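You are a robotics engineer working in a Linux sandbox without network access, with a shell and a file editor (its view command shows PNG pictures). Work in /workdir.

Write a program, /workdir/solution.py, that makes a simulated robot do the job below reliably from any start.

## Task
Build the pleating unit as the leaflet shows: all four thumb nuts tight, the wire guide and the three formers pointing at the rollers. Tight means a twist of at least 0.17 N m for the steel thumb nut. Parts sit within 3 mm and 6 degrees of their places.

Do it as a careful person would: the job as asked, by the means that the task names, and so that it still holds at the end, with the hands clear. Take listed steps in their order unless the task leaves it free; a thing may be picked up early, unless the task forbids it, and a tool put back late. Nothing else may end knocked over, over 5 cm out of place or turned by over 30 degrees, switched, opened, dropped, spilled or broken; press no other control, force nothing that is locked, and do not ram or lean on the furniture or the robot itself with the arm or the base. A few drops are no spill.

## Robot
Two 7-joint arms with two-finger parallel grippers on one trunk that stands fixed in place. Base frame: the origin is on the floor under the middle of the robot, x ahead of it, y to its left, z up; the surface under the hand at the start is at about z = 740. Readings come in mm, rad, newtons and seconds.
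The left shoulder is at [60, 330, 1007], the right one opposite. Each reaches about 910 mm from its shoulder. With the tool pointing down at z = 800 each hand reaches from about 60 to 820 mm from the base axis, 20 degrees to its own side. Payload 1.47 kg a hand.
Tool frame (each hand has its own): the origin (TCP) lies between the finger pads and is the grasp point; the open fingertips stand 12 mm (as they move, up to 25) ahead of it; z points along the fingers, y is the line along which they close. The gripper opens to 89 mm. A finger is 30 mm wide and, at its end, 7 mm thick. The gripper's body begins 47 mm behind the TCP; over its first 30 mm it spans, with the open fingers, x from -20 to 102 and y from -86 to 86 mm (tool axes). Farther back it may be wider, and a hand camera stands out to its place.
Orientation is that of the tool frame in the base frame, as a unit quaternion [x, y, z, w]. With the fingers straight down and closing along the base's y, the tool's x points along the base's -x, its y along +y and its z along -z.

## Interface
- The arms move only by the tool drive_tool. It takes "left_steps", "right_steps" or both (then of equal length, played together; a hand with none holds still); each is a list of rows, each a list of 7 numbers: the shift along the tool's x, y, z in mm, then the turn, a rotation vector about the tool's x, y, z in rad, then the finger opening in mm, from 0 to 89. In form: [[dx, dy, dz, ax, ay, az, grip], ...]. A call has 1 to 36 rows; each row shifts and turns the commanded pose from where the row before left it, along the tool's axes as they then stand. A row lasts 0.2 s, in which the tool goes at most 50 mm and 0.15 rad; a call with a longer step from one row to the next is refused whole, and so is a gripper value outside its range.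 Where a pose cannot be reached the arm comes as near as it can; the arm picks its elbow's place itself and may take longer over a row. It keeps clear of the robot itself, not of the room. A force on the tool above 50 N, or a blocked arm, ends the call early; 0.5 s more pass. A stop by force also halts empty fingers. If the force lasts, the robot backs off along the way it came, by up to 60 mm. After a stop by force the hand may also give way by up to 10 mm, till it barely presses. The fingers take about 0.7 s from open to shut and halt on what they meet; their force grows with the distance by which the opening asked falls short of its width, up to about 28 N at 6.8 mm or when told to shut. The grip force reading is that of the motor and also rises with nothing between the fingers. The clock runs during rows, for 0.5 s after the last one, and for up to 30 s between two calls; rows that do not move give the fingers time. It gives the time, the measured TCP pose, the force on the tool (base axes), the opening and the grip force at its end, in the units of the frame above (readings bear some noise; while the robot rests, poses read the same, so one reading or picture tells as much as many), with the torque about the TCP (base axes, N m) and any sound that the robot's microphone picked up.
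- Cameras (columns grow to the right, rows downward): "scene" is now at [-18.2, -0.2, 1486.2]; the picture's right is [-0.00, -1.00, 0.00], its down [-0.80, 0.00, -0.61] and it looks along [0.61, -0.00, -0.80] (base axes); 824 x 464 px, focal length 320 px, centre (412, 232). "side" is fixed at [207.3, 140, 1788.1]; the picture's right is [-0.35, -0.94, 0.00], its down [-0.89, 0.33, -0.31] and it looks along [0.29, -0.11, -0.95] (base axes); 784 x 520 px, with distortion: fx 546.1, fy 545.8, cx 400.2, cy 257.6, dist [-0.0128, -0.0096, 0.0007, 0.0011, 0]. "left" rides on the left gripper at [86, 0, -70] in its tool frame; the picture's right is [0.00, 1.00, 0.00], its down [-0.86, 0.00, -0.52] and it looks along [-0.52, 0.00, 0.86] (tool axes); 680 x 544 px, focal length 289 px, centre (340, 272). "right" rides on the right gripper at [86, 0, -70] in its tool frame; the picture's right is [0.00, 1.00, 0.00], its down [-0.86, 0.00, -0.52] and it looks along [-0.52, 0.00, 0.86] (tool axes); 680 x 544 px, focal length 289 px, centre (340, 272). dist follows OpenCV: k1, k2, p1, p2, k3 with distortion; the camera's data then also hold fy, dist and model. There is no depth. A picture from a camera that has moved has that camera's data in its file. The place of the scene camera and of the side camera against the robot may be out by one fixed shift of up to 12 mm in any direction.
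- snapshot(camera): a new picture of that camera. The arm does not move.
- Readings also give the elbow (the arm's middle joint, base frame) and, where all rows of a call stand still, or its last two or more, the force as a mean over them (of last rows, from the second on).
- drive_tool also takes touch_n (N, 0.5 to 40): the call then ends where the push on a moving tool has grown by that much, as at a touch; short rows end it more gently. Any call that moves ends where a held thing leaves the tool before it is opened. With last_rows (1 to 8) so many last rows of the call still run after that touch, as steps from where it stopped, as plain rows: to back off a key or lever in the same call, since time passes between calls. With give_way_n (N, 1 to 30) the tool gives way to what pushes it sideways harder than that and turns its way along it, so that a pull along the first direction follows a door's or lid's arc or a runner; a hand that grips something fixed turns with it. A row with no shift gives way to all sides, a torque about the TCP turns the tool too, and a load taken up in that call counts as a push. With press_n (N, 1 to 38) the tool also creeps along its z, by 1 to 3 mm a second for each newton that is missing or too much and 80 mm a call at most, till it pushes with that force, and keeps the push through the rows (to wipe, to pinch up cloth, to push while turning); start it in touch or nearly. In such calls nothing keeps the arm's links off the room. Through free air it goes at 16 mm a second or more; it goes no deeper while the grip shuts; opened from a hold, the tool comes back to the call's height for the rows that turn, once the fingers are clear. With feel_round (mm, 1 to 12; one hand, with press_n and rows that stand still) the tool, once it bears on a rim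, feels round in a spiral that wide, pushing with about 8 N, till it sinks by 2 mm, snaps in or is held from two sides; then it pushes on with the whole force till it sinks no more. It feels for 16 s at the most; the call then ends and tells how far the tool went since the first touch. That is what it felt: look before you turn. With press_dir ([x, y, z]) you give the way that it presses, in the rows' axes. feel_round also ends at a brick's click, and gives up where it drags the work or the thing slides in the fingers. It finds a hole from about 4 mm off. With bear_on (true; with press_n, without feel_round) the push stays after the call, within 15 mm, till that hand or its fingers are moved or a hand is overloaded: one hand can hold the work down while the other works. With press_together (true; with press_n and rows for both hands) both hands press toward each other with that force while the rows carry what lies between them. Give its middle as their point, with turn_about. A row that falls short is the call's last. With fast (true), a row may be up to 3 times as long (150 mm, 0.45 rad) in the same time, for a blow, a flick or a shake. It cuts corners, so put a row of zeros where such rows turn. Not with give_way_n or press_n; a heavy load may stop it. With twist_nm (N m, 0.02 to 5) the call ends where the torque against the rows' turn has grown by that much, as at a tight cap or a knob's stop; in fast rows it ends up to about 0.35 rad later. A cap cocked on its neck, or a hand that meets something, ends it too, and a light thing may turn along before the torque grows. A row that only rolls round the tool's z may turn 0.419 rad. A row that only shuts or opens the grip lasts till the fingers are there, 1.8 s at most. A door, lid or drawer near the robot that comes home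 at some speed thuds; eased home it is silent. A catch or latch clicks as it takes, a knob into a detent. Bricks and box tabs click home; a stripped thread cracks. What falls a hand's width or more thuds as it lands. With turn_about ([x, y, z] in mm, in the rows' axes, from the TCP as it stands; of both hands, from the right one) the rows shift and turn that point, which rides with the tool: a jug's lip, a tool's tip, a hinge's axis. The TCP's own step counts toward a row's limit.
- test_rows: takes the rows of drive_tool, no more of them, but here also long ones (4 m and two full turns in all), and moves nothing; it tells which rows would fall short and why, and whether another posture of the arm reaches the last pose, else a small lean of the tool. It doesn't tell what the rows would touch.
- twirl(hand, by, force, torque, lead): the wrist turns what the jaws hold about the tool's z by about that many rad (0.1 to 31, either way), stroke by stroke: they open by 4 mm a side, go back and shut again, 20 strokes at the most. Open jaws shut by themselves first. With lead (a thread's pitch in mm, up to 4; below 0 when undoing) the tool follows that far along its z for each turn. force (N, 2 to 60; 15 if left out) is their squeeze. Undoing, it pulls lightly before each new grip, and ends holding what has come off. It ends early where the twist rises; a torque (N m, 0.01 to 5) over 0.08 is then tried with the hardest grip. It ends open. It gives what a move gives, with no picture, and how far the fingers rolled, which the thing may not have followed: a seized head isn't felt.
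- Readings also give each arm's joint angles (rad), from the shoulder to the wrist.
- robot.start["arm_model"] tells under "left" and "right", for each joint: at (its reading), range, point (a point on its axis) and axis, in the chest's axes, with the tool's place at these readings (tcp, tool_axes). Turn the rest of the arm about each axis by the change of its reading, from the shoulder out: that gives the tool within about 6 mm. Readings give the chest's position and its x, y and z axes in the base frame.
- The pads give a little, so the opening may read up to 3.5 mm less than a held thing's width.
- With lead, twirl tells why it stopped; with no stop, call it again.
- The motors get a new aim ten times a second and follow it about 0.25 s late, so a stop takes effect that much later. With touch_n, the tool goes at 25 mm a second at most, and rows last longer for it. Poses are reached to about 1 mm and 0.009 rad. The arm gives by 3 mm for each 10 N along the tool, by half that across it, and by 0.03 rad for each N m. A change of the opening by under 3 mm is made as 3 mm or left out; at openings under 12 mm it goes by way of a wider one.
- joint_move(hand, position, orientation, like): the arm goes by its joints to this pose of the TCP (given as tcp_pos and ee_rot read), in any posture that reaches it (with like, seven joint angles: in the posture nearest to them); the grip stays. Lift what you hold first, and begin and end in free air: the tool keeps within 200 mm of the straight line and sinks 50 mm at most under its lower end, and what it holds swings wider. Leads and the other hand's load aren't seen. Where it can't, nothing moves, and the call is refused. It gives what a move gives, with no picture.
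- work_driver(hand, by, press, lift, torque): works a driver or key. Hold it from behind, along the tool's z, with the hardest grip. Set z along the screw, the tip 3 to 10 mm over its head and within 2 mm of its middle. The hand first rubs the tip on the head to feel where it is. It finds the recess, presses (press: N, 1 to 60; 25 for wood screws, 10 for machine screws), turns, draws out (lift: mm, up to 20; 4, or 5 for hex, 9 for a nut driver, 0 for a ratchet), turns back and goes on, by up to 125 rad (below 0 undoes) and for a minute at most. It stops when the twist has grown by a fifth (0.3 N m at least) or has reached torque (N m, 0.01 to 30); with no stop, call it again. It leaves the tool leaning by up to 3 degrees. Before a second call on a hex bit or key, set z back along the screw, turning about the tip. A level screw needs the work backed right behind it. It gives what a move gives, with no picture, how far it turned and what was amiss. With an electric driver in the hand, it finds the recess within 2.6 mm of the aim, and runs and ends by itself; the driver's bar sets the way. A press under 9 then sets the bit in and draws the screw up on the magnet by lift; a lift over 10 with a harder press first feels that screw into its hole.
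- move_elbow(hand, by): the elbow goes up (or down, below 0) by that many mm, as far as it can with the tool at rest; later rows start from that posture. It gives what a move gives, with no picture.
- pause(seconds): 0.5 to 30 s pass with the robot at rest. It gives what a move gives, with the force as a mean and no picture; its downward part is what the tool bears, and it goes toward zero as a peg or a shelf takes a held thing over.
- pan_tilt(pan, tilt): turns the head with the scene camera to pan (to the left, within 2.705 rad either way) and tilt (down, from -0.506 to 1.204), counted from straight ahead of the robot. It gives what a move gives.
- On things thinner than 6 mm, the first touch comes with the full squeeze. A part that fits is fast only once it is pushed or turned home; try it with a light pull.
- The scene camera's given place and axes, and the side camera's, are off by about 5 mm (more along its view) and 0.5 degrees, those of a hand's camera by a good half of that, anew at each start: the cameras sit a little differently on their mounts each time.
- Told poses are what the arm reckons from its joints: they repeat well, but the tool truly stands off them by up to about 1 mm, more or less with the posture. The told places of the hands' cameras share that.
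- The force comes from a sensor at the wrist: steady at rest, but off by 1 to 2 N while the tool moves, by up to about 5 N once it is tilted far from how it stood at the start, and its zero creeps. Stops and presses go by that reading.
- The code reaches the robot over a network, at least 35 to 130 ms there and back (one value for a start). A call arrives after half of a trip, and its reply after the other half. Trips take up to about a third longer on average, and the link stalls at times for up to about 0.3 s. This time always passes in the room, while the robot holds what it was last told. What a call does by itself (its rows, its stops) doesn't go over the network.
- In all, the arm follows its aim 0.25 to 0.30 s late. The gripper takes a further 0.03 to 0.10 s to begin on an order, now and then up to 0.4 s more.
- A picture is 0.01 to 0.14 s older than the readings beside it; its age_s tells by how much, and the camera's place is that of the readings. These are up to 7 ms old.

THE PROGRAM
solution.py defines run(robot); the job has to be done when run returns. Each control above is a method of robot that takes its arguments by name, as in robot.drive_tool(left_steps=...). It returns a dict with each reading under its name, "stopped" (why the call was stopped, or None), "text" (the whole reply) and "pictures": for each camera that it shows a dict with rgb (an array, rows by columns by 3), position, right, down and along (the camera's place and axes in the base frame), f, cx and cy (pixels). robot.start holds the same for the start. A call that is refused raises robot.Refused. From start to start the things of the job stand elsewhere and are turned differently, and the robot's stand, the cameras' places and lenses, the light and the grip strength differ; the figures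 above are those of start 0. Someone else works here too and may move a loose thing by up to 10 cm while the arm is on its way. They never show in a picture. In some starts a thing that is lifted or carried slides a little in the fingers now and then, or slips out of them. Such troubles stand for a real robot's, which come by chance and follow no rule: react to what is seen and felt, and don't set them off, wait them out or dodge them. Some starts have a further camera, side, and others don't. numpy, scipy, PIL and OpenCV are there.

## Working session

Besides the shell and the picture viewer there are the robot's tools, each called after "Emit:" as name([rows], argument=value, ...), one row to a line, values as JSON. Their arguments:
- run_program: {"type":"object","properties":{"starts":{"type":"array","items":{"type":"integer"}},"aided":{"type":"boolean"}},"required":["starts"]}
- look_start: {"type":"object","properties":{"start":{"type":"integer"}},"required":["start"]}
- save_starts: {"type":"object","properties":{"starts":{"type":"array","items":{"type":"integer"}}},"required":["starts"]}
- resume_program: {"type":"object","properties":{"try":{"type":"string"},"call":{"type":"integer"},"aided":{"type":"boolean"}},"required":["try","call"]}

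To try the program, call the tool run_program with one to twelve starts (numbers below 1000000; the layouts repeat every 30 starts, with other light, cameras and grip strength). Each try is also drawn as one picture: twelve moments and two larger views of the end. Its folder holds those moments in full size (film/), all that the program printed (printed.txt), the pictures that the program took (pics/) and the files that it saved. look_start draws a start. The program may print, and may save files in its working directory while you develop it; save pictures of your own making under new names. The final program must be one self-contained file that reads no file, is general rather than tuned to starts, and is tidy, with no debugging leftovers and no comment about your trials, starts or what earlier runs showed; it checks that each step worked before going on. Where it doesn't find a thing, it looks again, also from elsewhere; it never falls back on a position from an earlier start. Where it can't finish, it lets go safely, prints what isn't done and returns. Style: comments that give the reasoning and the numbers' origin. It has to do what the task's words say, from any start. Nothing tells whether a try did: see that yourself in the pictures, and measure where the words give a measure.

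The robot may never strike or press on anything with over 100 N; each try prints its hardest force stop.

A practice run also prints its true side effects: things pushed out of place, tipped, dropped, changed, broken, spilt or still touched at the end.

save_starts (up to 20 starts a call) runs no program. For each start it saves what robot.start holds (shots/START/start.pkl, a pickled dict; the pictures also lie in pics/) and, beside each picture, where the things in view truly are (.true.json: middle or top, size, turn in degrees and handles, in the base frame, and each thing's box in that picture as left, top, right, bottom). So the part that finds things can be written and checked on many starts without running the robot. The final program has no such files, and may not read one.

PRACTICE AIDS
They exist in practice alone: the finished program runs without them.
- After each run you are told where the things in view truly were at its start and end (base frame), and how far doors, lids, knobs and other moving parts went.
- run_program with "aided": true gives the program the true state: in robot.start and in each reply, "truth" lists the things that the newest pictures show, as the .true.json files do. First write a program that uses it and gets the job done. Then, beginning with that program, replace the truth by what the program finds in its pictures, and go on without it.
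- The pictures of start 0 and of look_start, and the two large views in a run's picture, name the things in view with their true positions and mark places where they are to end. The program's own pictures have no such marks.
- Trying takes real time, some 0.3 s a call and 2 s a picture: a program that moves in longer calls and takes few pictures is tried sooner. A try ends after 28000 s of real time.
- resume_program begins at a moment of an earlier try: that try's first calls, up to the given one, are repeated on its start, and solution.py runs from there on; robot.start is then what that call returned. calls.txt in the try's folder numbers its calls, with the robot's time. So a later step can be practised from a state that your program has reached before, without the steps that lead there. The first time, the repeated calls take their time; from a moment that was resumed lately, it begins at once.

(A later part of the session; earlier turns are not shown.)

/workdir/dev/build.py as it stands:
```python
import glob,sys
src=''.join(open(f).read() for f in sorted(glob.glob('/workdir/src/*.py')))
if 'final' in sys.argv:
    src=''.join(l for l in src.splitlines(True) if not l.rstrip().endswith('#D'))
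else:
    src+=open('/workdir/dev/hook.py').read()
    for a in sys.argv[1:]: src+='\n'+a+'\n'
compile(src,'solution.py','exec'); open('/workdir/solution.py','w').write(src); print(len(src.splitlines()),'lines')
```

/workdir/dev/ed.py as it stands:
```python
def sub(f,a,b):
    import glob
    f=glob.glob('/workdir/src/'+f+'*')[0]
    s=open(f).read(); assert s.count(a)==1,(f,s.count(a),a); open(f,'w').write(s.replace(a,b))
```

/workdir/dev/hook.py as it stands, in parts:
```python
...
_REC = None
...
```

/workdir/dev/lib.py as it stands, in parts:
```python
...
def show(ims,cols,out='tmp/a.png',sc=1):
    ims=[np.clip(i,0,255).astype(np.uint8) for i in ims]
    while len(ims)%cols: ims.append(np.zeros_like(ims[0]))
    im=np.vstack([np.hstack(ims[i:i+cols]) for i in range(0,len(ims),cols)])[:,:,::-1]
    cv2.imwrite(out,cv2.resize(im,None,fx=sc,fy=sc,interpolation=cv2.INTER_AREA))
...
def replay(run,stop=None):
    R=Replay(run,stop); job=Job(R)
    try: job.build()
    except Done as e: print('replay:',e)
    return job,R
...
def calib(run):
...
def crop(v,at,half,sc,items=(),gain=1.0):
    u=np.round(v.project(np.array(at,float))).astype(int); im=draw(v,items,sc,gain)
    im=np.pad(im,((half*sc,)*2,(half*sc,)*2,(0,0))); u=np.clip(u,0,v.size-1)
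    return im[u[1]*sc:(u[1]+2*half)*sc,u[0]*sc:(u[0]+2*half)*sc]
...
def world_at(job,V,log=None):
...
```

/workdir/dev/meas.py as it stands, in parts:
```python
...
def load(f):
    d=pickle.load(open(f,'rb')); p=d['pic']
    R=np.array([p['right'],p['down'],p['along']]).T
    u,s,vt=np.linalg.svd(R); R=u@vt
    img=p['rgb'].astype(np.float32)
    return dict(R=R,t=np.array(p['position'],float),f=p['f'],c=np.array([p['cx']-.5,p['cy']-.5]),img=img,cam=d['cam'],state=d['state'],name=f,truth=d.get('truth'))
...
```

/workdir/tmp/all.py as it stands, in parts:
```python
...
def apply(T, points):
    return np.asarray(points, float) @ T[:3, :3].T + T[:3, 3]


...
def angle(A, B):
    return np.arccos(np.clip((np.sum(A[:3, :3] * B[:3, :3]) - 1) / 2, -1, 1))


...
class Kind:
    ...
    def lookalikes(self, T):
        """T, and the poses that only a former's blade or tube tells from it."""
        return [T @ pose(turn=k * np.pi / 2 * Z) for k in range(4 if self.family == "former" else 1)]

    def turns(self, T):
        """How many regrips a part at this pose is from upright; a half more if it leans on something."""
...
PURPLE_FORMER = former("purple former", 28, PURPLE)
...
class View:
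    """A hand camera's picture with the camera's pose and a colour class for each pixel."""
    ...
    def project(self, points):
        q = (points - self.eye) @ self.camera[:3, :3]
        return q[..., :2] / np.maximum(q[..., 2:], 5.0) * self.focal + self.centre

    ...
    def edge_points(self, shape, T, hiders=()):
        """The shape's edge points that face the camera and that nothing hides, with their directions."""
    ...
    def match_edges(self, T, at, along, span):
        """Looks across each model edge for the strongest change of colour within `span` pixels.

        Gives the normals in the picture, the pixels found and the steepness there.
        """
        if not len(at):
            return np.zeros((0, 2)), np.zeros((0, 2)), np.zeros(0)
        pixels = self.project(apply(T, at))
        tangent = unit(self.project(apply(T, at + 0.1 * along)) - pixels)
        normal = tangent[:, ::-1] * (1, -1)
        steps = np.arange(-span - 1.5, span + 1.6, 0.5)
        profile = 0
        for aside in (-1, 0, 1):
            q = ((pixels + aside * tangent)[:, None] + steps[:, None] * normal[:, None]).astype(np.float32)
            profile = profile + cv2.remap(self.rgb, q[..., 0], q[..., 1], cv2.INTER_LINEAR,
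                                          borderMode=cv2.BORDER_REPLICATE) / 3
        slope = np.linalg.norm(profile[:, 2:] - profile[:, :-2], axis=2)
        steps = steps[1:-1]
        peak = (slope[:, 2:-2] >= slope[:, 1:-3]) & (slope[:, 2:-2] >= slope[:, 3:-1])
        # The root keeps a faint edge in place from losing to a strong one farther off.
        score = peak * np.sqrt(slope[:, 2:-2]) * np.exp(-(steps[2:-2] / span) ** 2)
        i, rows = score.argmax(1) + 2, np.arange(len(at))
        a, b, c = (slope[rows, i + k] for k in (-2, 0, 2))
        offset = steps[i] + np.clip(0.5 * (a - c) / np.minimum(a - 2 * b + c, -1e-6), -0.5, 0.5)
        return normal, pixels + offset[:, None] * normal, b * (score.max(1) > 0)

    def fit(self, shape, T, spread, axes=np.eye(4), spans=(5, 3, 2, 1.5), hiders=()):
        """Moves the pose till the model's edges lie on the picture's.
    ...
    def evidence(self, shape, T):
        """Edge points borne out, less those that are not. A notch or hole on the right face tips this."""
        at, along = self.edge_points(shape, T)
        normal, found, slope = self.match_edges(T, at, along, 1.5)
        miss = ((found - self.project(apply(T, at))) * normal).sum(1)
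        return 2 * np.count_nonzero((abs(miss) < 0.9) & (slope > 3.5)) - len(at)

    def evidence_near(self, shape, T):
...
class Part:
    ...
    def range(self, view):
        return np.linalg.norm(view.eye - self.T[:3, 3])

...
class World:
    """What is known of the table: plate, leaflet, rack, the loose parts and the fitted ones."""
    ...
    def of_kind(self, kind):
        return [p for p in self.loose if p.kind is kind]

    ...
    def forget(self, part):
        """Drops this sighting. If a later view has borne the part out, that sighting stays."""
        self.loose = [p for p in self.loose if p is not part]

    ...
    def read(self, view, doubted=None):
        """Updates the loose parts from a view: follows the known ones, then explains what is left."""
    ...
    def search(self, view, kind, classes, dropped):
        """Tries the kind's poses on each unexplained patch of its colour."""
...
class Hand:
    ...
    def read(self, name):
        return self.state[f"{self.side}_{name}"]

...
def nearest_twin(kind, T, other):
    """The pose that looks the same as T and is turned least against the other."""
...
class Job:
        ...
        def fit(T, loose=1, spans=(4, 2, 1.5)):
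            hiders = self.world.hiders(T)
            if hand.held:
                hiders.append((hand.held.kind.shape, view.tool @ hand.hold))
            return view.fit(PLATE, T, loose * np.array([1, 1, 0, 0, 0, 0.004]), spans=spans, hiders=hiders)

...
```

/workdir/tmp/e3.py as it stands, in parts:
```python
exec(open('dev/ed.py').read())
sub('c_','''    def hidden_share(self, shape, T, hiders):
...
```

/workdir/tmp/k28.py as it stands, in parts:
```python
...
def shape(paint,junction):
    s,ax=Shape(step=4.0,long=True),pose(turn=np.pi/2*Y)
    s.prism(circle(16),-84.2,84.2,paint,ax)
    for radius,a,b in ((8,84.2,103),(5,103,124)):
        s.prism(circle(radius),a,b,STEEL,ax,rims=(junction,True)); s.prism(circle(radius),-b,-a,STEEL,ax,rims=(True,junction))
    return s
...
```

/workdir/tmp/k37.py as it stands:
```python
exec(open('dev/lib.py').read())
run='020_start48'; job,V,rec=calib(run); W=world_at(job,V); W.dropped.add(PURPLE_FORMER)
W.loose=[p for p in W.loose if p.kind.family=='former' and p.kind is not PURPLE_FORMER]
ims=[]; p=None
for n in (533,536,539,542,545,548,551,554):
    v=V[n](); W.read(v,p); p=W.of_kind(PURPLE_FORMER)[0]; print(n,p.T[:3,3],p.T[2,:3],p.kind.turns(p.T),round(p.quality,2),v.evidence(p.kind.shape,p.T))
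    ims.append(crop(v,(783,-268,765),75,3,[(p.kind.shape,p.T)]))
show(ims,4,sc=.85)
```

View /workdir/runs/021_start59/film.png

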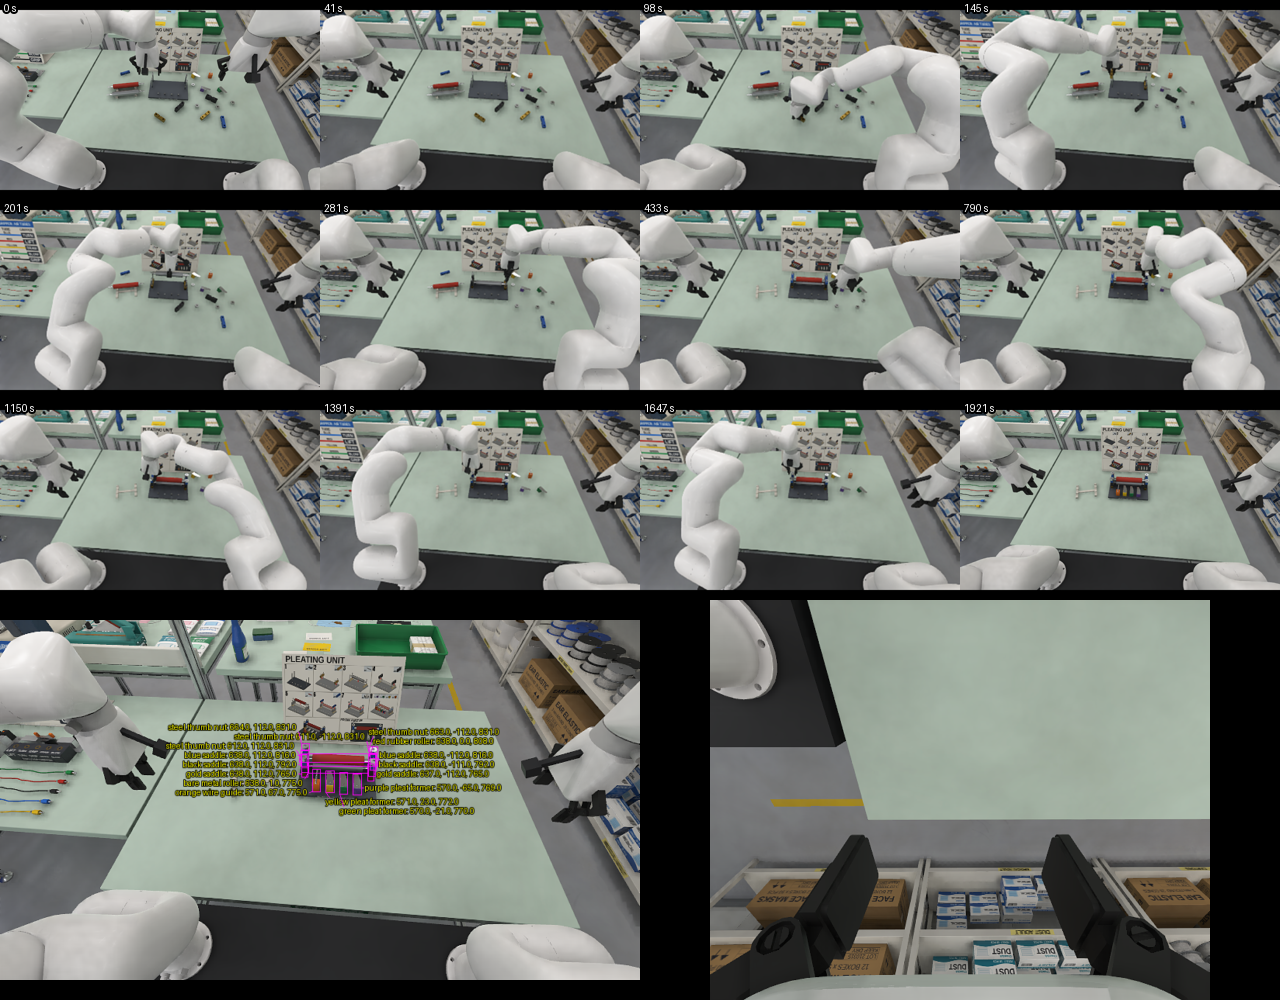

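```bash
cd /workdir && grep -n -B8 -A14 WRONGWAY runs/021_start55/log.txt | cut -c1-220; echo; grep -n -B4 -A6 UNMANAGED runs/021_start51/log.txt runs/021_start55/log.txt | cut -c1-240
```

```text
232-[496 t=1461]    again [0.18 0.3  0.  ] 0.02 0.85 False True
233-[501 t=1470] gripped purple former 29.6 31.0 [-0.   -0.51  0.12] [0.8, -0.3, -0.1]
234-[502 t=1470]    fit 0.72 0.91
235-[502 t=1470] hold [ 0.27  0.35 -0.32] [ 0.19 -6.22 -0.18] 0.72
236-[514 t=1487] PLAN purple former [418. -80. 752.] turns 2.0 q 0.85 left w 31.0 open 49.0 lean 60.0 G [20.   20.64 14.  ] cost 5.4 -> [441. -82. 772.] drop 0
237-[519 t=1500]    again [ 0.77 -0.37  0.  ] 0.02 0.87 False True
238-[524 t=1509] gripped purple former 29.6 31.0 [ 0.26 -0.38  0.25] [-2.4, -0.7, 0.0]
239-[525 t=1509]    fit 0.66 0.81
240:[525 t=1509]    WRONGWAY
241-[525 t=1509] hold [ 2.59 -0.37  0.2 ] [-0.04  0.05 -0.06] 0.0
242-[538 t=1534] PLAN purple former [417. -81. 752.] turns 2.0 q 0.87 left w 31.0 open 49.0 lean 30.0 G [20.64 20.   14.  ] cost 3.73 -> [431. -59. 772.] drop 0
243-[542 t=1548]    again [1.32 1.7  0.  ] 3.14 0.89 False True
244-[542 t=1548] PLAN purple former [418. -79. 752.] turns 2.0 q 0.89 left w 31.0 open 49.0 lean 30.0 G [-20.64  20.    14.  ] cost 3.68 -> [403. -59. 772.] drop 0
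245-[546 t=1562]    again [-1.01 -0.82  0.  ] 3.14 0.9 False True
246-[546 t=1562] PLAN purple former [417. -80. 752.] turns 2.0 q 0.9 left w 31.0 open 49.0 lean 30.0 G [20.64 20.   14.  ] cost 5.73 -> [431. -59. 772.] drop 0
247-[550 t=1576]    again [0.68 0.59 0.  ] 1.57 0.91 False True
248-[550 t=1576] PLAN purple former [418. -80. 752.] turns 1.0 q 0.91 right w 23.6 open 41.6 lean 52.5 G [ 0.   18.5  38.11] cost 3.1 -> [417. -61. 778.] drop 0
249-[555 t=1588]    again [-0.39 -0.33  0.  ] 0.0 0.82 False True
250-[560 t=1596] gripped purple former 24.0 23.6 [-0.05 -0.11 -0.06] [0.2, -1.8, 0.4]
251-[561 t=1596]    fit 0.94 0.97
252-[561 t=1596] hold [-0.56  0.01 -0.37] [-0.23 -0.68 -0.03] 0.94
253-[569 t=1598] UNMANAGED right [416.88  29.81 897.11] False [2.065, -0.96, -1.925, 1.902, -0.054, 1.255, -1.936]
254-[588 t=1628] PLAN purple former [416. -79. 740.] turns 0.0 q 0.91 left w 23.6 open 41.6 lean 0.0 G [ 0.   0.  35.1] cost 0.11 -> purple former drop 0

runs/021_start51/log.txt-199-[417 t=1199] gripped thumb nut 23.6 24.0 [-0.02  0.53  0.53] [-6.2, 0.4, 6.5]
runs/021_start51/log.txt-200-[418 t=1199]    fit 0.86 0.74
runs/021_start51/log.txt-201-[418 t=1199] hold [ 0.6   0.12 -0.05] [0.01 1.75 0.02] 0.86
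runs/021_start51/log.txt-202-[430 t=1221] PLAN thumb nut [468.  95. 752.] turns 1.0 q 0.81 left w 24.0 open 42.0 lean 67.5 G [  0.   -15.16  20.31] cost 5.17 -> [478.  87. 771.] drop 3.42
runs/021_start51/log.txt:203:[437 t=1221] UNMANAGED right [ 360. -440. 1010.] False [-0.014, 0.798, 0.99, 1.422, 2.712, -0.953, -0.649]
runs/021_start51/log.txt-204-[445 t=1234]    again [0.13 1.59 0.  ] 0.0 0.81 False True
runs/021_start51/log.txt-205-[450 t=1243] gripped thumb nut 23.2 24.0 [-0.19  0.42  0.23] [-1.0, -0.1, 0.8]
runs/021_start51/log.txt-206-[451 t=1243]    fit 0.85 0.53
runs/021_start51/log.txt-207-[451 t=1243] hold [2.   0.13 0.13] [ 0.06  5.5  -0.03] 0.85
runs/021_start51/log.txt-208-[463 t=1263] PLAN thumb nut [464.  95. 747.] turns 0.0 q 0.96 left w 24.0 open 42.0 lean 0.0 G [ 0.   0.  21.1] cost 0.37 -> far left thumb nut drop 0
runs/021_start51/log.txt-209-[466 t=1266]    again [-0.16  0.04  0.  ] 0.0 0.9 False True
--
runs/021_start55/log.txt-249-[555 t=1588]    again [-0.39 -0.33  0.  ] 0.0 0.82 False True
runs/021_start55/log.txt-250-[560 t=1596] gripped purple former 24.0 23.6 [-0.05 -0.11 -0.06] [0.2, -1.8, 0.4]
runs/021_start55/log.txt-251-[561 t=1596]    fit 0.94 0.97
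runs/021_start55/log.txt-252-[561 t=1596] hold [-0.56  0.01 -0.37] [-0.23 -0.68 -0.03] 0.94
runs/021_start55/log.txt:253:[569 t=1598] UNMANAGED right [416.88  29.81 897.11] False [2.065, -0.96, -1.925, 1.902, -0.054, 1.255, -1.936]
runs/021_start55/log.txt-254-[588 t=1628] PLAN purple former [416. -79. 740.] turns 0.0 q 0.91 left w 23.6 open 41.6 lean 0.0 G [ 0.   0.  35.1] cost 0.11 -> purple former drop 0
runs/021_start55/log.txt-255-[591 t=1633]    again [0.47 0.23 0.  ] 0.0 0.88 False True
runs/021_start55/log.txt-256-[596 t=1641] gripped purple former 24.0 23.6 [ 0.29 -0.24  0.  ] [-0.6, 0.0, 0.4]
runs/021_start55/log.txt-257-[597 t=1641]    fit 0.92 0.94
runs/021_start55/log.txt-258-[597 t=1641] hold [-0.26 -0.19  0.13] [-0.32  4.79  0.22] 0.92
runs/021_start55/log.txt-259-[601 t=1648]    fit 0.85 0.96
```

```bash
cd /workdir && cat > tmp/k39.py <<'E'
exec(open('dev/lib.py').read())
import collections
for run in sorted(glob.glob('runs/'+sys.argv[1]+'_start*')):
    f=open(run+'/rec.pkl','rb'); start=pickle.load(f); out=[]
    while True:
        try: nm,k,r=pickle.load(f)
        except EOFError: break
        if nm=='twirl':
            s=r if isinstance(r,str) else r['stopped']
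            p=r[k['hand']+'_tcp_pos']
            out.append((round(p[0]/10),round(p[1]/10),k['torque'],round(r['fingers rolled'],1),(s or '-')))
    d=collections.OrderedDict()
    for x,y,t,rol,s in out:
        key=next((k for k in d if abs(k[0]-x)<2 and abs(k[1]-y)<2),(x,y))
        m=re.search(r'at about ([\d.]+)',s)
        d.setdefault(key,[]).append(f"{rol}{'T' if 'torque asked for' in s else 'S'+m[1] if m else '' if s=='-' else '?'+s[:50]}{'' if t>.25 else '(low)'}")
    print(run, ' | '.join(' '.join(v) for v in d.values()))
E
python tmp/k39.py 021
```

```text
runs/021_start51 18.0 18.2 12.0 0.0T(low) 0.0T | 18.5 18.3 7.6T 10.6 0.3T(low) | 19.4 18.8T 4.8T | 18.9 19.0 0.2T 0.2T
runs/021_start52 18.2 18.5 3.0T 0.5T | 18.5 18.5 7.3T 0.0T | 18.3 18.3 6.8T 0.0T | 18.3 18.5 2.8T 0.0T
runs/021_start53 18.0 18.0 6.8T 14.9 0.0T(low) | 18.0 18.0 3.6T 14.9 0.0T(low) | 19.2 19.2 8.7T 11.3T | 19.0 19.0 10.2T 12.8 0.3T(low)
runs/021_start54 18.2 18.7 1.1T 0.0T | 18.5 18.5 0.7T 4.2T | 18.0 18.0 6.0T 0.4T | 19.2 18.3T 0.0T
runs/021_start55 18.2 18.3 4.9T 4.2T | 18.3 18.3 2.7T 0.0T | 19.2 18.3T 3.5T | 19.0 18.2T 0.0T
runs/021_start56 18.7 18.7 0.3T 9.0T | 18.5 18.5 0.7T 0.0T | 19.2 18.3T 0.0T | 19.0 18.5T 0.4T
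runs/021_start58 18.0 18.2 1.7T 4.3T | 18.2 18.2 1.4T 5.7T | 19.2 19.1 0.0T 0.0T | 18.7 18.9 8.1T 0.2T
runs/021_start59 18.0 18.5 9.1 0.3T 1.8T | 18.5 18.3 0.7T 7.1T | 17.8 17.8 6.3T 0.2T | 18.7 19.0 0.5T 5.6 0.0T(low)
runs/021_start73 18.2 18.2 1.5T 0.2T | 18.0 18.0 1.5T 0.3T | 19.2 18.3T 0.4T | 19.0 19.0 0.2T 0.0T
runs/021_start80 18.2 18.5 7.7 0.5T 10.1 11.2T(low) | 18.3 18.3 3.8T 0.5T | 17.8 17.8 6.2 0.3T 0.3T | 19.2 19.2 0.0T 4.7T
```

```bash
cd /workdir && sed -n 215,236p runs/021_start55/log.txt | cut -c1-220; cat > tmp/k40.py <<'E'
exec(open('dev/lib.py').read())
import collections
C=collections.Counter()
for run in sorted(glob.glob('runs/02[01]_start*')):
    f=open(run+'/rec.pkl','rb'); start=pickle.load(f); n=0
    while True:
        try: nm,k,r=pickle.load(f)
        except EOFError: break
        n+=1
        if isinstance(r,str): C['refused '+nm]+=1; continue
        for key in r:
            if 'sound' in key or 'heard' in key: C[key,str(r[key])[:60]]+=1
        for m in re.findall(r'.{0,30}(?:crack|thud|click|knock).{0,30}',r.get('text','')): C[re.sub(r'[\d.]+','#',m)]+=1
for k,v in C.most_common(): print(v,k)
E
python tmp/k40.py
```

```text
[454 t=1366] STOP twirl the twist at the wrist rose to the torque asked for
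[455 t=1366] twirl [-0.11 -0.12  0.2 ] 0.02 2
[461 t=1377] plate [0.2 0.1] -1.93 0.75
[465 t=1408] STOP twirl the twist at the wrist rose to the torque asked for
[466 t=1408] twirl [ 0.09 -0.28  0.6 ] 3.54 4
[470 t=1412] plate [ 0.26 -0.  ] -2.31 0.93
[473 t=1426] STOP twirl the twist at the wrist rose to the torque asked for
[474 t=1427] twirl [ 0.28 -0.2   0.5 ] 0.02 2
[475 t=1429] PLAN purple former [ 801. -319.  740.] turns 0.0 q 0.89 right w 23.6 open 41.6 lean 7.5 G [ 0.   -2.94 36.33] cost 0.76 -> purple former drop 0
[480 t=1437]    again [-0.12 -0.12  0.  ] 0.01 0.87 False True
[485 t=1444] gripped purple former 24.0 23.6 [0.05 0.74 0.94] [0.7, -0.6, -0.5]
[486 t=1444]    fit 0.86 0.9
[486 t=1444] hold [0.01 0.03 0.31] [ 0.02  2.65 -0.37] 0.86
[487 t=1446] STOP drive_tool stopped in row 5 (right hand): the held thing left the tool; the commanded pose is now the measured one
[487 t=1446] TROUBLE the purple former slipped out of the fingers
[493 t=1454] plate [-0.53  0.3 ] -1.23 0.93
[493 t=1454] PLAN purple former [ 800. -283.  752.] turns 2.0 q 0.86 right w 31.0 open 49.0 lean 7.5 G [19.82 -2.61 14.  ] cost 2.27 -> [408. -69. 772.] drop 0
[496 t=1461]    again [0.18 0.3  0.  ] 0.02 0.85 False True
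[501 t=1470] gripped purple former 29.6 31.0 [-0.   -0.51  0.12] [0.8, -0.3, -0.1]
[502 t=1470]    fit 0.72 0.91
[502 t=1470] hold [ 0.27  0.35 -0.32] [ 0.19 -6.22 -0.18] 0.72
[514 t=1487] PLAN purple former [418. -80. 752.] turns 2.0 q 0.85 left w 31.0 open 49.0 lean 60.0 G [20.   20.64 14.  ] cost 5.4 -> [441. -82. 772.] drop 0
9 ('heard', 'thud')
9 heard: thud
```

```bash
cd /workdir && cat > tmp/k41.py <<'E'
exec(open('dev/lib.py').read())
run='021_start55'; job,V,rec=calib(run)
ns=[n for n in sorted(V) if 470<n<592]; print(ns)
ims=[]
for n in ns:
    v=V[n](); im=crop(v,(418,-80,755),100,2); cv2.putText(im,str(n),(5,25),0,.8,(255,0,0),2); ims.append(im)
show(ims,5,sc=.75)
E
python tmp/k41.py
```

```text
[480, 486, 490, 493, 496, 502, 514, 519, 525, 538, 542, 546, 550, 555, 561, 583, 588, 591]
```

View /workdir/tmp/a.png

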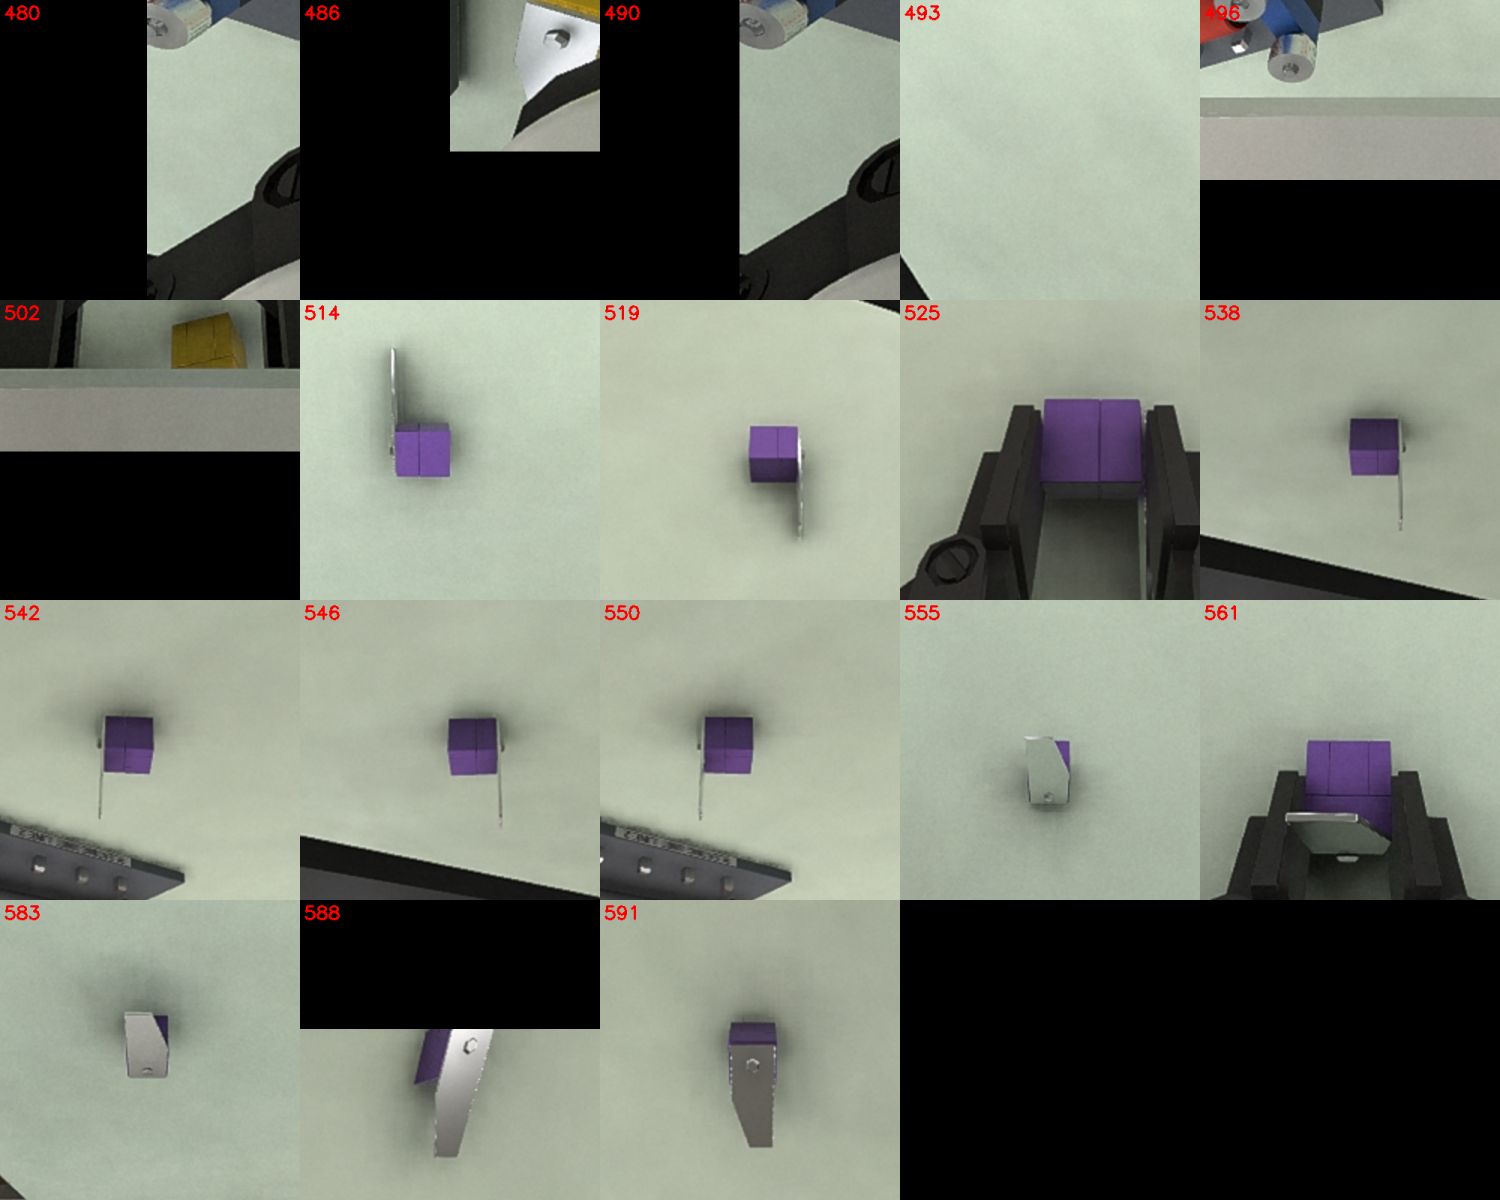

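```bash
cd /workdir && cat > tmp/k42.py <<'E'
exec(open('dev/lib.py').read())
run='021_start55'; job,V,rec=calib(run); W=world_at(job,V); W.dropped.add(PURPLE_FORMER)
W.loose=[p for p in W.loose if p.kind.family=='former' and p.kind is not PURPLE_FORMER]
p=None
old=World.likeliest
def lk(self,view,found):
    r=old(self,view,found)
    if r.kind is PURPLE_FORMER:
        seen=[]
        for f in sorted(found,key=lambda f:-f.quality):
            if any(angle(f.T,s.T)<.3 for s in seen): continue
            seen.append(f)
            print('     ',f is r,f.T[:3,3],f.T[2,:3],f.T[:3,2],f.propped,round(f.quality,2),view.evidence(f.kind.shape,f.T),len(view.edge_points(f.kind.shape,f.T)[0]))
            if len(seen)>3: break
        for T in r.kind.lookalikes(r.T):
            T,s=view.fit(r.kind.shape,T,(5,5,0,0,0,.15)); print('        alike',T[2,:3],round(s,2),view.evidence(r.kind.shape,T),len(view.edge_points(r.kind.shape,T)[0]))
    return r
World.likeliest=lk
for n in (514,519,538,542,546,550,555):
    v=V[n]()
    if n==538: W.forget(p); p=None
    W.read(v,p); p=W.of_kind(PURPLE_FORMER)[0]; print(n,p.T[:3,3],p.T[2,:3],p.T[:3,2],p.kind.turns(p.T),round(p.quality,2),v.evidence(p.kind.shape,p.T))
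E
time python tmp/k42.py | grep -v '^\['
```

```text
      True [417.69 -79.58 751.8 ] [1. 0. 0.] [-0.51  0.86  0.  ] False 0.85 94 130
      False [417.55 -79.67 751.8 ] [0. 1. 0.] [-0.5   0.86  0.  ] False 0.85 87 129
      False [403.32 -55.45 751.8 ] [1. 0. 0.] [ 0.51 -0.86  0.  ] False 0.8 79 135
      False [417.75 -79.6  751.8 ] [-1.  0.  0.] [-0.51  0.86  0.  ] False 0.8 78 134
        alike [1. 0. 0.] 0.89 102 130
        alike [ 0. -1.  0.] 0.88 89 119
        alike [-1. -0.  0.] 0.78 74 134
        alike [-0.  1.  0.] 0.84 85 129
514 [417.69 -79.58 751.8 ] [1. 0. 0.] [-0.51  0.86  0.  ] 2.0 0.85 94
      False [419.01 -79.83 751.8 ] [1. 0. 0.] [-0.53  0.85  0.  ] False 0.87 102 130
      False [418.8 -79.9 751.8] [0. 1. 0.] [-0.51  0.86  0.  ] False 0.83 81 129
      False [418.76 -79.89 751.8 ] [-1.  0.  0.] [-0.51  0.86  0.  ] False 0.82 78 134
      False [404.52 -55.71 751.8 ] [0. 1. 0.] [ 0.5  -0.86  0.  ] False 0.77 48 130
        alike [1. 0. 0.] 0.92 106 130
        alike [ 0. -1.  0.] 0.9 107 135
        alike [-1. -0.  0.] 0.81 78 134
        alike [-0.  1.  0.] 0.81 81 129
519 [418.46 -79.95 751.8 ] [1. 0. 0.] [-0.49  0.87  0.  ] 2.0 0.87 106
      False [416.89 -80.64 751.8 ] [0. 1. 0.] [ 0.53 -0.85  0.  ] False 0.9 122 130
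      False [416.6  -81.21 751.8 ] [1. 0. 0.] [ 0.56 -0.83  0.  ] False 0.87 127 159
      False [439.34 -85.31 747.12] [ 0.   -0.59  0.81] [-0.49 -0.33  0.81] False 0.84 76 134
      False [417.22 -80.01 751.8 ] [-1.  0.  0.] [ 0.49 -0.87  0.  ] False 0.81 83 129
        alike [1. 0. 0.] 0.89 131 159
        alike [ 0. -1.  0.] 0.8 84 134
        alike [-1. -0.  0.] 0.81 71 129
        alike [-0.  1.  0.] 0.97 122 130
538 [416.64 -81.19 751.8 ] [1. 0. 0.] [ 0.56 -0.83  0.  ] 2.0 0.87 133
      False [417.3  -79.51 751.8 ] [0. 1. 0.] [ 0.52 -0.86  0.  ] False 0.91 127 129
      False [418.01 -79.48 751.8 ] [-1.  0.  0.] [ 0.48 -0.88  0.  ] False 0.9 179 191
      False [ 411.41 -101.47  747.12] [ 0.   -0.59  0.81] [0.52 0.29 0.81] False 0.85 59 119
      False [417.29 -79.48 751.8 ] [1. 0. 0.] [ 0.52 -0.86  0.  ] False 0.81 88 130
        alike [-1.  0.  0.] 0.96 183 195
        alike [-0.  1.  0.] 0.99 127 129
        alike [1. 0. 0.] 0.8 78 130
        alike [ 0. -1.  0.] 0.78 77 135
542 [418.   -79.48 751.8 ] [-1.  0.  0.] [ 0.48 -0.88  0.  ] 2.0 0.89 184
      False [417.25 -79.83 751.8 ] [0. 1. 0.] [ 0.5  -0.86  0.  ] False 0.91 124 130
      False [416.91 -80.35 751.8 ] [1. 0. 0.] [ 0.54 -0.84  0.  ] False 0.9 137 159
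      False [439.36 -85.02 747.12] [ 0.   -0.59  0.81] [-0.5  -0.32  0.81] False 0.86 78 134
      False [416.94 -80.13 751.8 ] [-1.  0.  0.] [ 0.53 -0.85  0.  ] False 0.83 83 129
        alike [1. 0. 0.] 0.94 137 159
        alike [ 0. -1.  0.] 0.78 78 134
        alike [-1. -0.  0.] 0.77 77 129
        alike [-0.  1.  0.] 0.98 124 130
546 [416.94 -80.31 751.8 ] [1. 0. 0.] [ 0.54 -0.84  0.  ] 2.0 0.9 139
      False [417.45 -79.74 751.8 ] [0. 1. 0.] [ 0.52 -0.86  0.  ] False 0.91 127 129
      True [418.63 -79.63 751.8 ] [-1.  0.  0.] [ 0.45 -0.89  0.  ] False 0.86 153 191
      False [ 411.68 -101.33  747.12] [ 0.   -0.59  0.81] [0.52 0.28 0.81] False 0.83 -1 65
      False [417.78 -79.55 751.8 ] [1. 0. 0.] [ 0.49 -0.87  0.  ] False 0.8 82 130
        alike [-1.  0.  0.] 0.89 156 192
        alike [-0.  1.  0.] 0.98 125 129
        alike [1. 0. 0.] 0.82 82 130
        alike [ 0. -1.  0.] 0.82 85 135
550 [418.63 -79.63 751.8 ] [-1.  0.  0.] [ 0.45 -0.89  0.  ] 2.0 0.86 153
      True [417.24 -80.05 751.8 ] [0. 1. 0.] [ 0.51 -0.86  0.  ] False 0.82 126 144
        alike [0. 1. 0.] 0.94 124 144
        alike [1. 0. 0.] 0.58 24 146
        alike [ 0. -1.  0.] 0.59 28 158
        alike [-1. -0.  0.] 0.53 10 146
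555 [417.24 -80.05 751.8 ] [0. 1. 0.] [ 0.51 -0.86  0.  ] 1.0 0.82 126
real	0m25.460s
user	0m24.363s
sys	0m0.576s
```

```bash
cd /workdir && cat dev/hook.py | head -90; cat > tmp/k43.py <<'E'
exec(open('dev/lib.py').read())
import io
def ev2(self,shape,T):
    at, along = self.edge_points(shape, T)
    normal, found, slope = self.match_edges(T, at, along, 1.5)
    pixels=self.project(apply(T, at))
    miss = ((found - pixels) * normal).sum(1)
    apart=np.linalg.norm(pixels[:,None]-pixels,axis=2)*((T[:3,3]-self.eye)@self.camera[:3,2])/self.focal
    weight=1/np.maximum(1-apart/shape.step,0).sum(1)
    return weight@np.where((abs(miss) < 0.9) & (slope > 3.5),1,-1)
run=sys.argv[1]; OUT=open(f'tmp/ev_{run}.txt','w'); cases=[]
old=World.likeliest; ev1=View.evidence
def differ(k,A,B):
    B=nearest_twin(k,B,A); return angle(A,B)>.3
def lk(self,view,found):
    r=old(self,view,found)
    View.evidence=ev2; r2=old(self,view,found); View.evidence=ev1
    if differ(r.kind,r.T,r2.T):
        print('DIFF',_REC.n,r.kind.name,r.T[:3,3],r.T[2,:3],round(r.quality,2),'->',r2.T[:3,3],r2.T[2,:3],round(r2.quality,2),'range',round(r.range(view)),file=OUT,flush=True)
        cases.append((_REC.n,[crop(view,r.T[:3,3],70,3,[(r.kind.shape,q.T)]) for q in (r,r2)]))
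        pickle.dump(cases,open(f'tmp/ev_{run}.pkl','wb'))
    return r
World.likeliest=lk
bf=View.best_fit
def best_fit(self,kind,*a,**k):
    out=bf(self,kind,*a,**k); T=out[0]
    if kind.family=='former':
        O=[self.fit(kind.shape, o, (0.5, 0.5, 0.5, 0.01, 0.01, 0.02), spans=(2, 1.5))[0] for o in kind.lookalikes(T)[1:]]
        print('MARGIN',_REC.n,kind.name,*[round(e(self,kind.shape,T)-max(e(self,kind.shape,o) for o in O)) for e in (ev1,ev2)],file=OUT,flush=True)
    return out
View.best_fit=best_fit
dbg_view=dbg_fit=lambda *a,**k:None
replay(run)
print('END',_REC.n,len(_REC.rec),file=OUT,flush=True)
E
time (for s in 55 52; do OMP_NUM_THREADS=1 OPENBLAS_NUM_THREADS=1 python tmp/k43.py 021_start$s > /tmp/o$s.txt 2>&1 & done; wait); tail -2 /tmp/o55.txt /tmp/o52.txt; cat tmp/ev_021_start5[25].txt
```

```text
# ======== development only
import pickle, traceback, time as _time
np.set_printoptions(suppress=True, precision=2, linewidth=220)
STOP_AFTER_SURVEY = False
_LOG = None
_REC = None
def dbg(*a):
    a = [round(float(x), 2) if isinstance(x, (float, np.floating)) else x for x in a]
    print(f"[{_REC.n} t={_REC.t:.0f}]" if _REC else "", *a, file=_LOG, flush=True)
def dbg_world(job):
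    dbg("plate", job.world.plate[:2, 3], "leaflet", job.world.leaflet[:2, 3], "rack", None if job.world.rack is None else job.world.rack[:2, 3], "n", len(job.world.loose))
def dbg_view(job, hand, view): pass
def dbg_fit(view, items):
    if _REC is None or _REC.replay: return
    im = np.clip(cv2.resize(view.rgb, None, fx=2, fy=2, interpolation=cv2.INTER_CUBIC) * 1.2, 0, 255).astype(np.uint8)
    for shape, T in items:
        at, _ = view.edge_points(shape, T)
        for u in (view.project(apply(T, at)) + .5) * 2 - .5: cv2.circle(im, tuple(np.round(u).astype(int).tolist()), 1, (255, 0, 255), -1)
    cv2.imwrite(f"fit{_REC.n:03d}.jpg", im[:, :, ::-1])
def dbg_plan(p):
    t = p.part.T @ p.G
    dbg("PLAN", p.part.kind.name, p.part.T[:3, 3].round(), "turns", p.part.kind.turns(p.part.T), "q", p.part.quality, p.hand.side, "w", p.grip.width, "open", p.opening, "lean", np.degrees(np.arccos(min(1, -t[2, 2]))), "G", p.grip.G[:3, 3], "cost", p.cost, "->", p.seat.name if p.seat else p.goal[:3, 3].round(), "drop", p.drop)
DEV_OFFSET = np.zeros(3)
SKIP_TWIRL = False
DEV_DROP = 0.0
DEV_ONLY = ()
_RNG = None
def dev_drop(job, plan):
    global _RNG
    if _RNG is None: _RNG = np.random.default_rng(int(job.world.loose[0].T[0, 3] // 5))
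    if _RNG.random() >= DEV_DROP or not plan.seat or plan.part.kind.family == "roller": return
    hand = plan.hand
    goal = at_height(hand.plate @ plan.goal, TRAVEL + 5); share = _RNG.uniform(0.1, 1.0)
    route = hand.route([between(hand.aim, goal, share)])
    if not job.clear_way(hand, route, 10): return
    for h in job.hands:
        if h is not hand: job.park(h)
    hand.follow(route[:-2] or route); hand.held = None; hand.grip = 50.0
    hand.follow(route[-2:], rest=3)
    dbg("DEVDROP", hand.tool[:3, 3], [(t["centre"], t["yaw"], t["tilt"]) for t in hand.state.get("truth") or [] if plan.part.kind.name.split()[0] in t["name"]])
    raise Slipped("dev drop")
def dbg_hold(hand, kind, T):
    key = kind.name.split()
    c = [t for t in hand.state.get("truth") or [] if key[0] in t["name"] and key[-1] in t["name"]]
    if not c: return ()
    at = T[:3, 3] if kind.family != "former" else apply(T, (0, 19, kind.shape.corners(np.eye(4))[:, 2].max() / 2))
    t = min(c, key=lambda t: np.linalg.norm(t["centre"] - at))
    return "| est-true", at - t["centre"], "yaw", t["yaw"], "tilt", t["tilt"]
class Recorder:
    replay = False
    def __init__(s, r):
        s.r = r; s.start = r.start; s.Refused = r.Refused; s.n = 0; s.t = 0; s.f = open("rec.pkl", "wb")
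        pickle.dump({k: v for k, v in r.start.items() if k != "pictures"}, s.f)
    def __getattr__(s, name):
        def call(**k):
            s.n += 1
            try: out = getattr(s.r, name)(**k)
            except s.Refused as e:
                dbg("REFUSED", name, str(e)[:300]); pickle.dump((name, k, str(e)), s.f); raise
            s.t = out.get("time", s.t)
            rec = dict(out); rec["pictures"] = {c: {**p, "rgb": None} for c, p in out.get("pictures", {}).items()}
            pickle.dump((name, k, rec), s.f); s.f.flush()
            if out.get("stopped") and "as much as was asked" not in out["stopped"]: dbg("STOP", name, out["stopped"][:260])
            return out
        return call
_run = run
def run(robot):
    global _LOG, _REC
    _LOG = open("log.txt", "w"); _REC = Recorder(robot); t0 = _time.process_time()
    try: _run(_REC)
    except Exception:
        dbg(traceback.format_exc()); print("EXC", traceback.format_exc()[-300:])
    dbg("cpu", _time.process_time() - t0)
MARGIN 672 purple former 65 42
MARGIN 676 purple former 95 67
MARGIN 687 purple former 67 43
MARGIN 696 green former 106 75
MARGIN 700 green former 76 50
MARGIN 712 green former 48 34
MARGIN 721 yellow former 62 44
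MARGIN 726 yellow former 44 19
MARGIN 736 yellow former 23 13
MARGIN 745 orange wire guide 48 34
MARGIN 749 orange wire guide 14 11
MARGIN 760 orange wire guide 44 29
END 760 763
MARGIN 486 purple former 93 73
MARGIN 502 purple former 10 7
MARGIN 525 purple former -17 -14
DIFF 538 purple former [416.63 -81.19 751.8 ] [1. 0. 0.] 0.87 -> [416.92 -80.57 751.8 ] [0. 1. 0.] 0.9 range 261
DIFF 542 purple former [417.95 -79.49 751.8 ] [-1.  0.  0.] 0.89 -> [417.21 -79.52 751.8 ] [0. 1. 0.] 0.91 range 263
DIFF 546 purple former [416.94 -80.31 751.8 ] [1. 0. 0.] 0.9 -> [417.23 -79.9  751.8 ] [0. 1. 0.] 0.91 range 263
MARGIN 561 purple former 68 35
MARGIN 597 purple former 113 76
MARGIN 601 purple former 120 94
MARGIN 614 purple former 112 92
MARGIN 626 green former 114 75
MARGIN 631 green former 102 71
MARGIN 640 green former 109 80
MARGIN 671 yellow former 128 100
MARGIN 675 yellow former 143 109
MARGIN 687 yellow former 99 79
MARGIN 698 orange wire guide 78 59
MARGIN 702 orange wire guide 42 39
MARGIN 715 orange wire guide 68 57
END 715 717
real	1m36.324s
user	2m55.091s
sys	0m2.136s
tail: option used in invalid context -- 2
```

```bash
cd /workdir && export OMP_NUM_THREADS=1 OPENBLAS_NUM_THREADS=1; time (printf '%s\n' 51 53 54 56 58 59 73 80 | xargs -P2 -I{} sh -c 'python tmp/k43.py 021_start{} > /tmp/o{}.txt 2>&1'); grep -E "DIFF|END" tmp/ev_021_start*.txt | cut -c1-220; cat tmp/ev_021_start*.txt | grep MARGIN | awk '{print $(NF-1), $NF, $3}' | sort -n | head -14
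```

```text
tmp/ev_021_start51.txt:END 658 660
tmp/ev_021_start52.txt:END 760 763
tmp/ev_021_start53.txt:END 612 614
tmp/ev_021_start54.txt:END 563 565
tmp/ev_021_start55.txt:DIFF 538 purple former [416.63 -81.19 751.8 ] [1. 0. 0.] 0.87 -> [416.92 -80.57 751.8 ] [0. 1. 0.] 0.9 range 261
tmp/ev_021_start55.txt:DIFF 542 purple former [417.95 -79.49 751.8 ] [-1.  0.  0.] 0.89 -> [417.21 -79.52 751.8 ] [0. 1. 0.] 0.91 range 263
tmp/ev_021_start55.txt:DIFF 546 purple former [416.94 -80.31 751.8 ] [1. 0. 0.] 0.9 -> [417.23 -79.9  751.8 ] [0. 1. 0.] 0.91 range 263
tmp/ev_021_start55.txt:END 715 717
tmp/ev_021_start56.txt:END 669 671
tmp/ev_021_start58.txt:END 723 725
tmp/ev_021_start59.txt:END 703 705
tmp/ev_021_start73.txt:END 602 604
tmp/ev_021_start80.txt:END 608 610
-17 -14 purple
10 7 purple
14 11 orange
23 13 yellow
38 31 yellow
42 30 orange
42 38 orange
42 39 orange
44 19 yellow
44 29 orange
46 34 orange
48 34 green
48 34 orange
48 35 orange
real	4m59.499s
user	8m46.320s
sys	0m6.100s
```

```bash
cd /workdir && python - <<'E'
exec(open('dev/ed.py').read())
sub('c_','''        miss = ((found - self.project(apply(T, at))) * normal).sum(1)
        return 2 * np.count_nonzero((abs(miss) < 0.9) & (slope > 3.5)) - len(at)
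''','''        pixels = self.project(apply(T, at))
        borne_out = (abs(((found - pixels) * normal).sum(1)) < 0.9) & (slope > 3.5)
        # Edges that fall on each other in the picture, as on a blade seen edge-on, count only once.
        step = shape.step * self.focal / np.linalg.norm(T[:3, 3] - self.eye)
        crowd = np.maximum(1 - np.linalg.norm(pixels[:, None] - pixels, axis=2) / step, 0).sum(1)
        return np.sum(np.where(borne_out, 1, -1) / crowd)
''')
E
export OMP_NUM_THREADS=1 OPENBLAS_NUM_THREADS=1; (python tmp/k37.py | grep -v '^\[' > /tmp/o1.txt &  python tmp/k42.py | grep -E '^[0-9]' > /tmp/o2.txt; wait); sleep 20; cat /tmp/o1.txt /tmp/o2.txt; python dev/build.py "SKIP_TWIRL=True" "DEV_DROP=0.3"
```

```text
533 [ 781.4  -281.28  751.8 ] [0. 1. 0.] 1.0 0.89 69.39624901677212
536 [ 781.4  -282.19  751.8 ] [0. 1. 0.] 1.0 0.78 33.3638727950179
539 [ 781.4  -280.56  751.8 ] [0. 1. 0.] 1.0 0.92 97.06333752769682
542 [ 781.7  -282.16  751.8 ] [0. 1. 0.] 1.0 0.86 34.43264469499417
545 [ 781.47 -280.72  751.8 ] [0. 1. 0.] 1.0 0.9 95.7076396052194
548 [ 781.14 -282.27  751.8 ] [0. 1. 0.] 1.0 0.76 19.369179313155215
551 [ 781.87 -281.2   751.8 ] [0. 1. 0.] 1.0 0.83 54.390686300269536
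554 [ 781.53 -280.7   751.8 ] [0. 1. 0.] 1.0 0.89 62.557831056972184
514 [417.69 -79.58 751.8 ] [1. 0. 0.] [-0.51  0.86  0.  ] 2.0 0.85 72.3509123752193
519 [418.46 -79.95 751.8 ] [1. 0. 0.] [-0.49  0.87  0.  ] 2.0 0.87 78.85330535820549
538 [416.92 -80.57 751.8 ] [0. 1. 0.] [ 0.52 -0.85  0.  ] 1.0 0.9 91.62875216787944
542 [417.2  -79.52 751.8 ] [0. 1. 0.] [ 0.52 -0.85  0.  ] 1.0 0.91 93.18066699576289
546 [417.23 -79.9  751.8 ] [0. 1. 0.] [ 0.51 -0.86  0.  ] 1.0 0.91 93.89342997372259
550 [417.45 -79.74 751.8 ] [0. 1. 0.] [ 0.52 -0.86  0.  ] 1.0 0.91 93.56419977375478
555 [417.24 -80.05 751.8 ] [0. 1. 0.] [ 0.51 -0.86  0.  ] 1.0 0.82 62.987022261549825
2131 lines
```

```bash
cd /workdir && python - <<'E'
import glob,re,numpy as np
D=[];M=[]
for f in sorted(glob.glob('runs/0[12]*/log.txt')):
    P=[]
    for l in open(f):
        if 'calibrated' in l:
            a=[np.array(x.split(),float) for x in re.findall(r'\[([^\]t]*)\]',l)]; r=l.split(']')[-1].split()
            P.append(np.r_[a[2],float(r[0])]); M.append(float(r[1]))
    if len(P)==2: D.append((np.linalg.norm((P[0]-P[1])[:2]),abs(P[0][2]-P[1][2])))
D=np.array(D); print(len(D),np.percentile(D,[50,90,100],axis=0)); print(np.percentile(M,[50,90,100]))
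E
python dev/build.py final; awk 'length>120{print FILENAME":"FNR": "length}' solution.py; python - <<'E'
import ast,re,collections
s=open('/workdir/solution.py').read(); t=ast.parse(s)
names=collections.Counter(re.findall(r'[A-Za-z_]\w*',re.sub(r'#.*','',s)))
for n in ast.walk(t):
    if isinstance(n,(ast.FunctionDef,ast.ClassDef)) and names[n.name]<2: print('unused def',n.name)
    if isinstance(n,ast.alias) and names[n.asname or n.name.split('.')[0]]<2: print('unused import',n.name)
    if isinstance(n,ast.FunctionDef):
        st={x.id for x in ast.walk(n) if isinstance(x,ast.Name) and isinstance(x.ctx,ast.Store)}|{a.arg for a in n.args.args}
        ld={x.id for x in ast.walk(n) if isinstance(x,ast.Name) and isinstance(x.ctx,ast.Load)}
        if st-ld-{'_'}: print(n.name,st-ld-{'_'})
    if isinstance(n,ast.Attribute) and isinstance(n.ctx,ast.Store) and names[n.attr]<2: print('attr',n.attr)
for n in t.body:
    if isinstance(n,ast.Assign):
        for x in ast.walk(n):
            if isinstance(x,ast.Name) and isinstance(x.ctx,ast.Store) and names[x.id]<2: print('const',x.id)
E
grep -nE "dbg|DEV_|SKIP_|#D" solution.py
```

```text
45 [[0.63150614 1.17      ]
 [1.21206859 4.37      ]
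 [2.23680576 9.45      ]]
[0.1  0.15 0.22]
2025 lines
solution.py:1255: 127
solution.py:1284: 127
solution.py:1350: 123
solution.py:1361: 124
unused def run
unused def __post_init__
window {'self'}
guesses {'self'}
room {'self'}
spots {'x1'}
see_hold {'self'}
let_go {'self'}
lower {'self'}
tighten {'self'}
```

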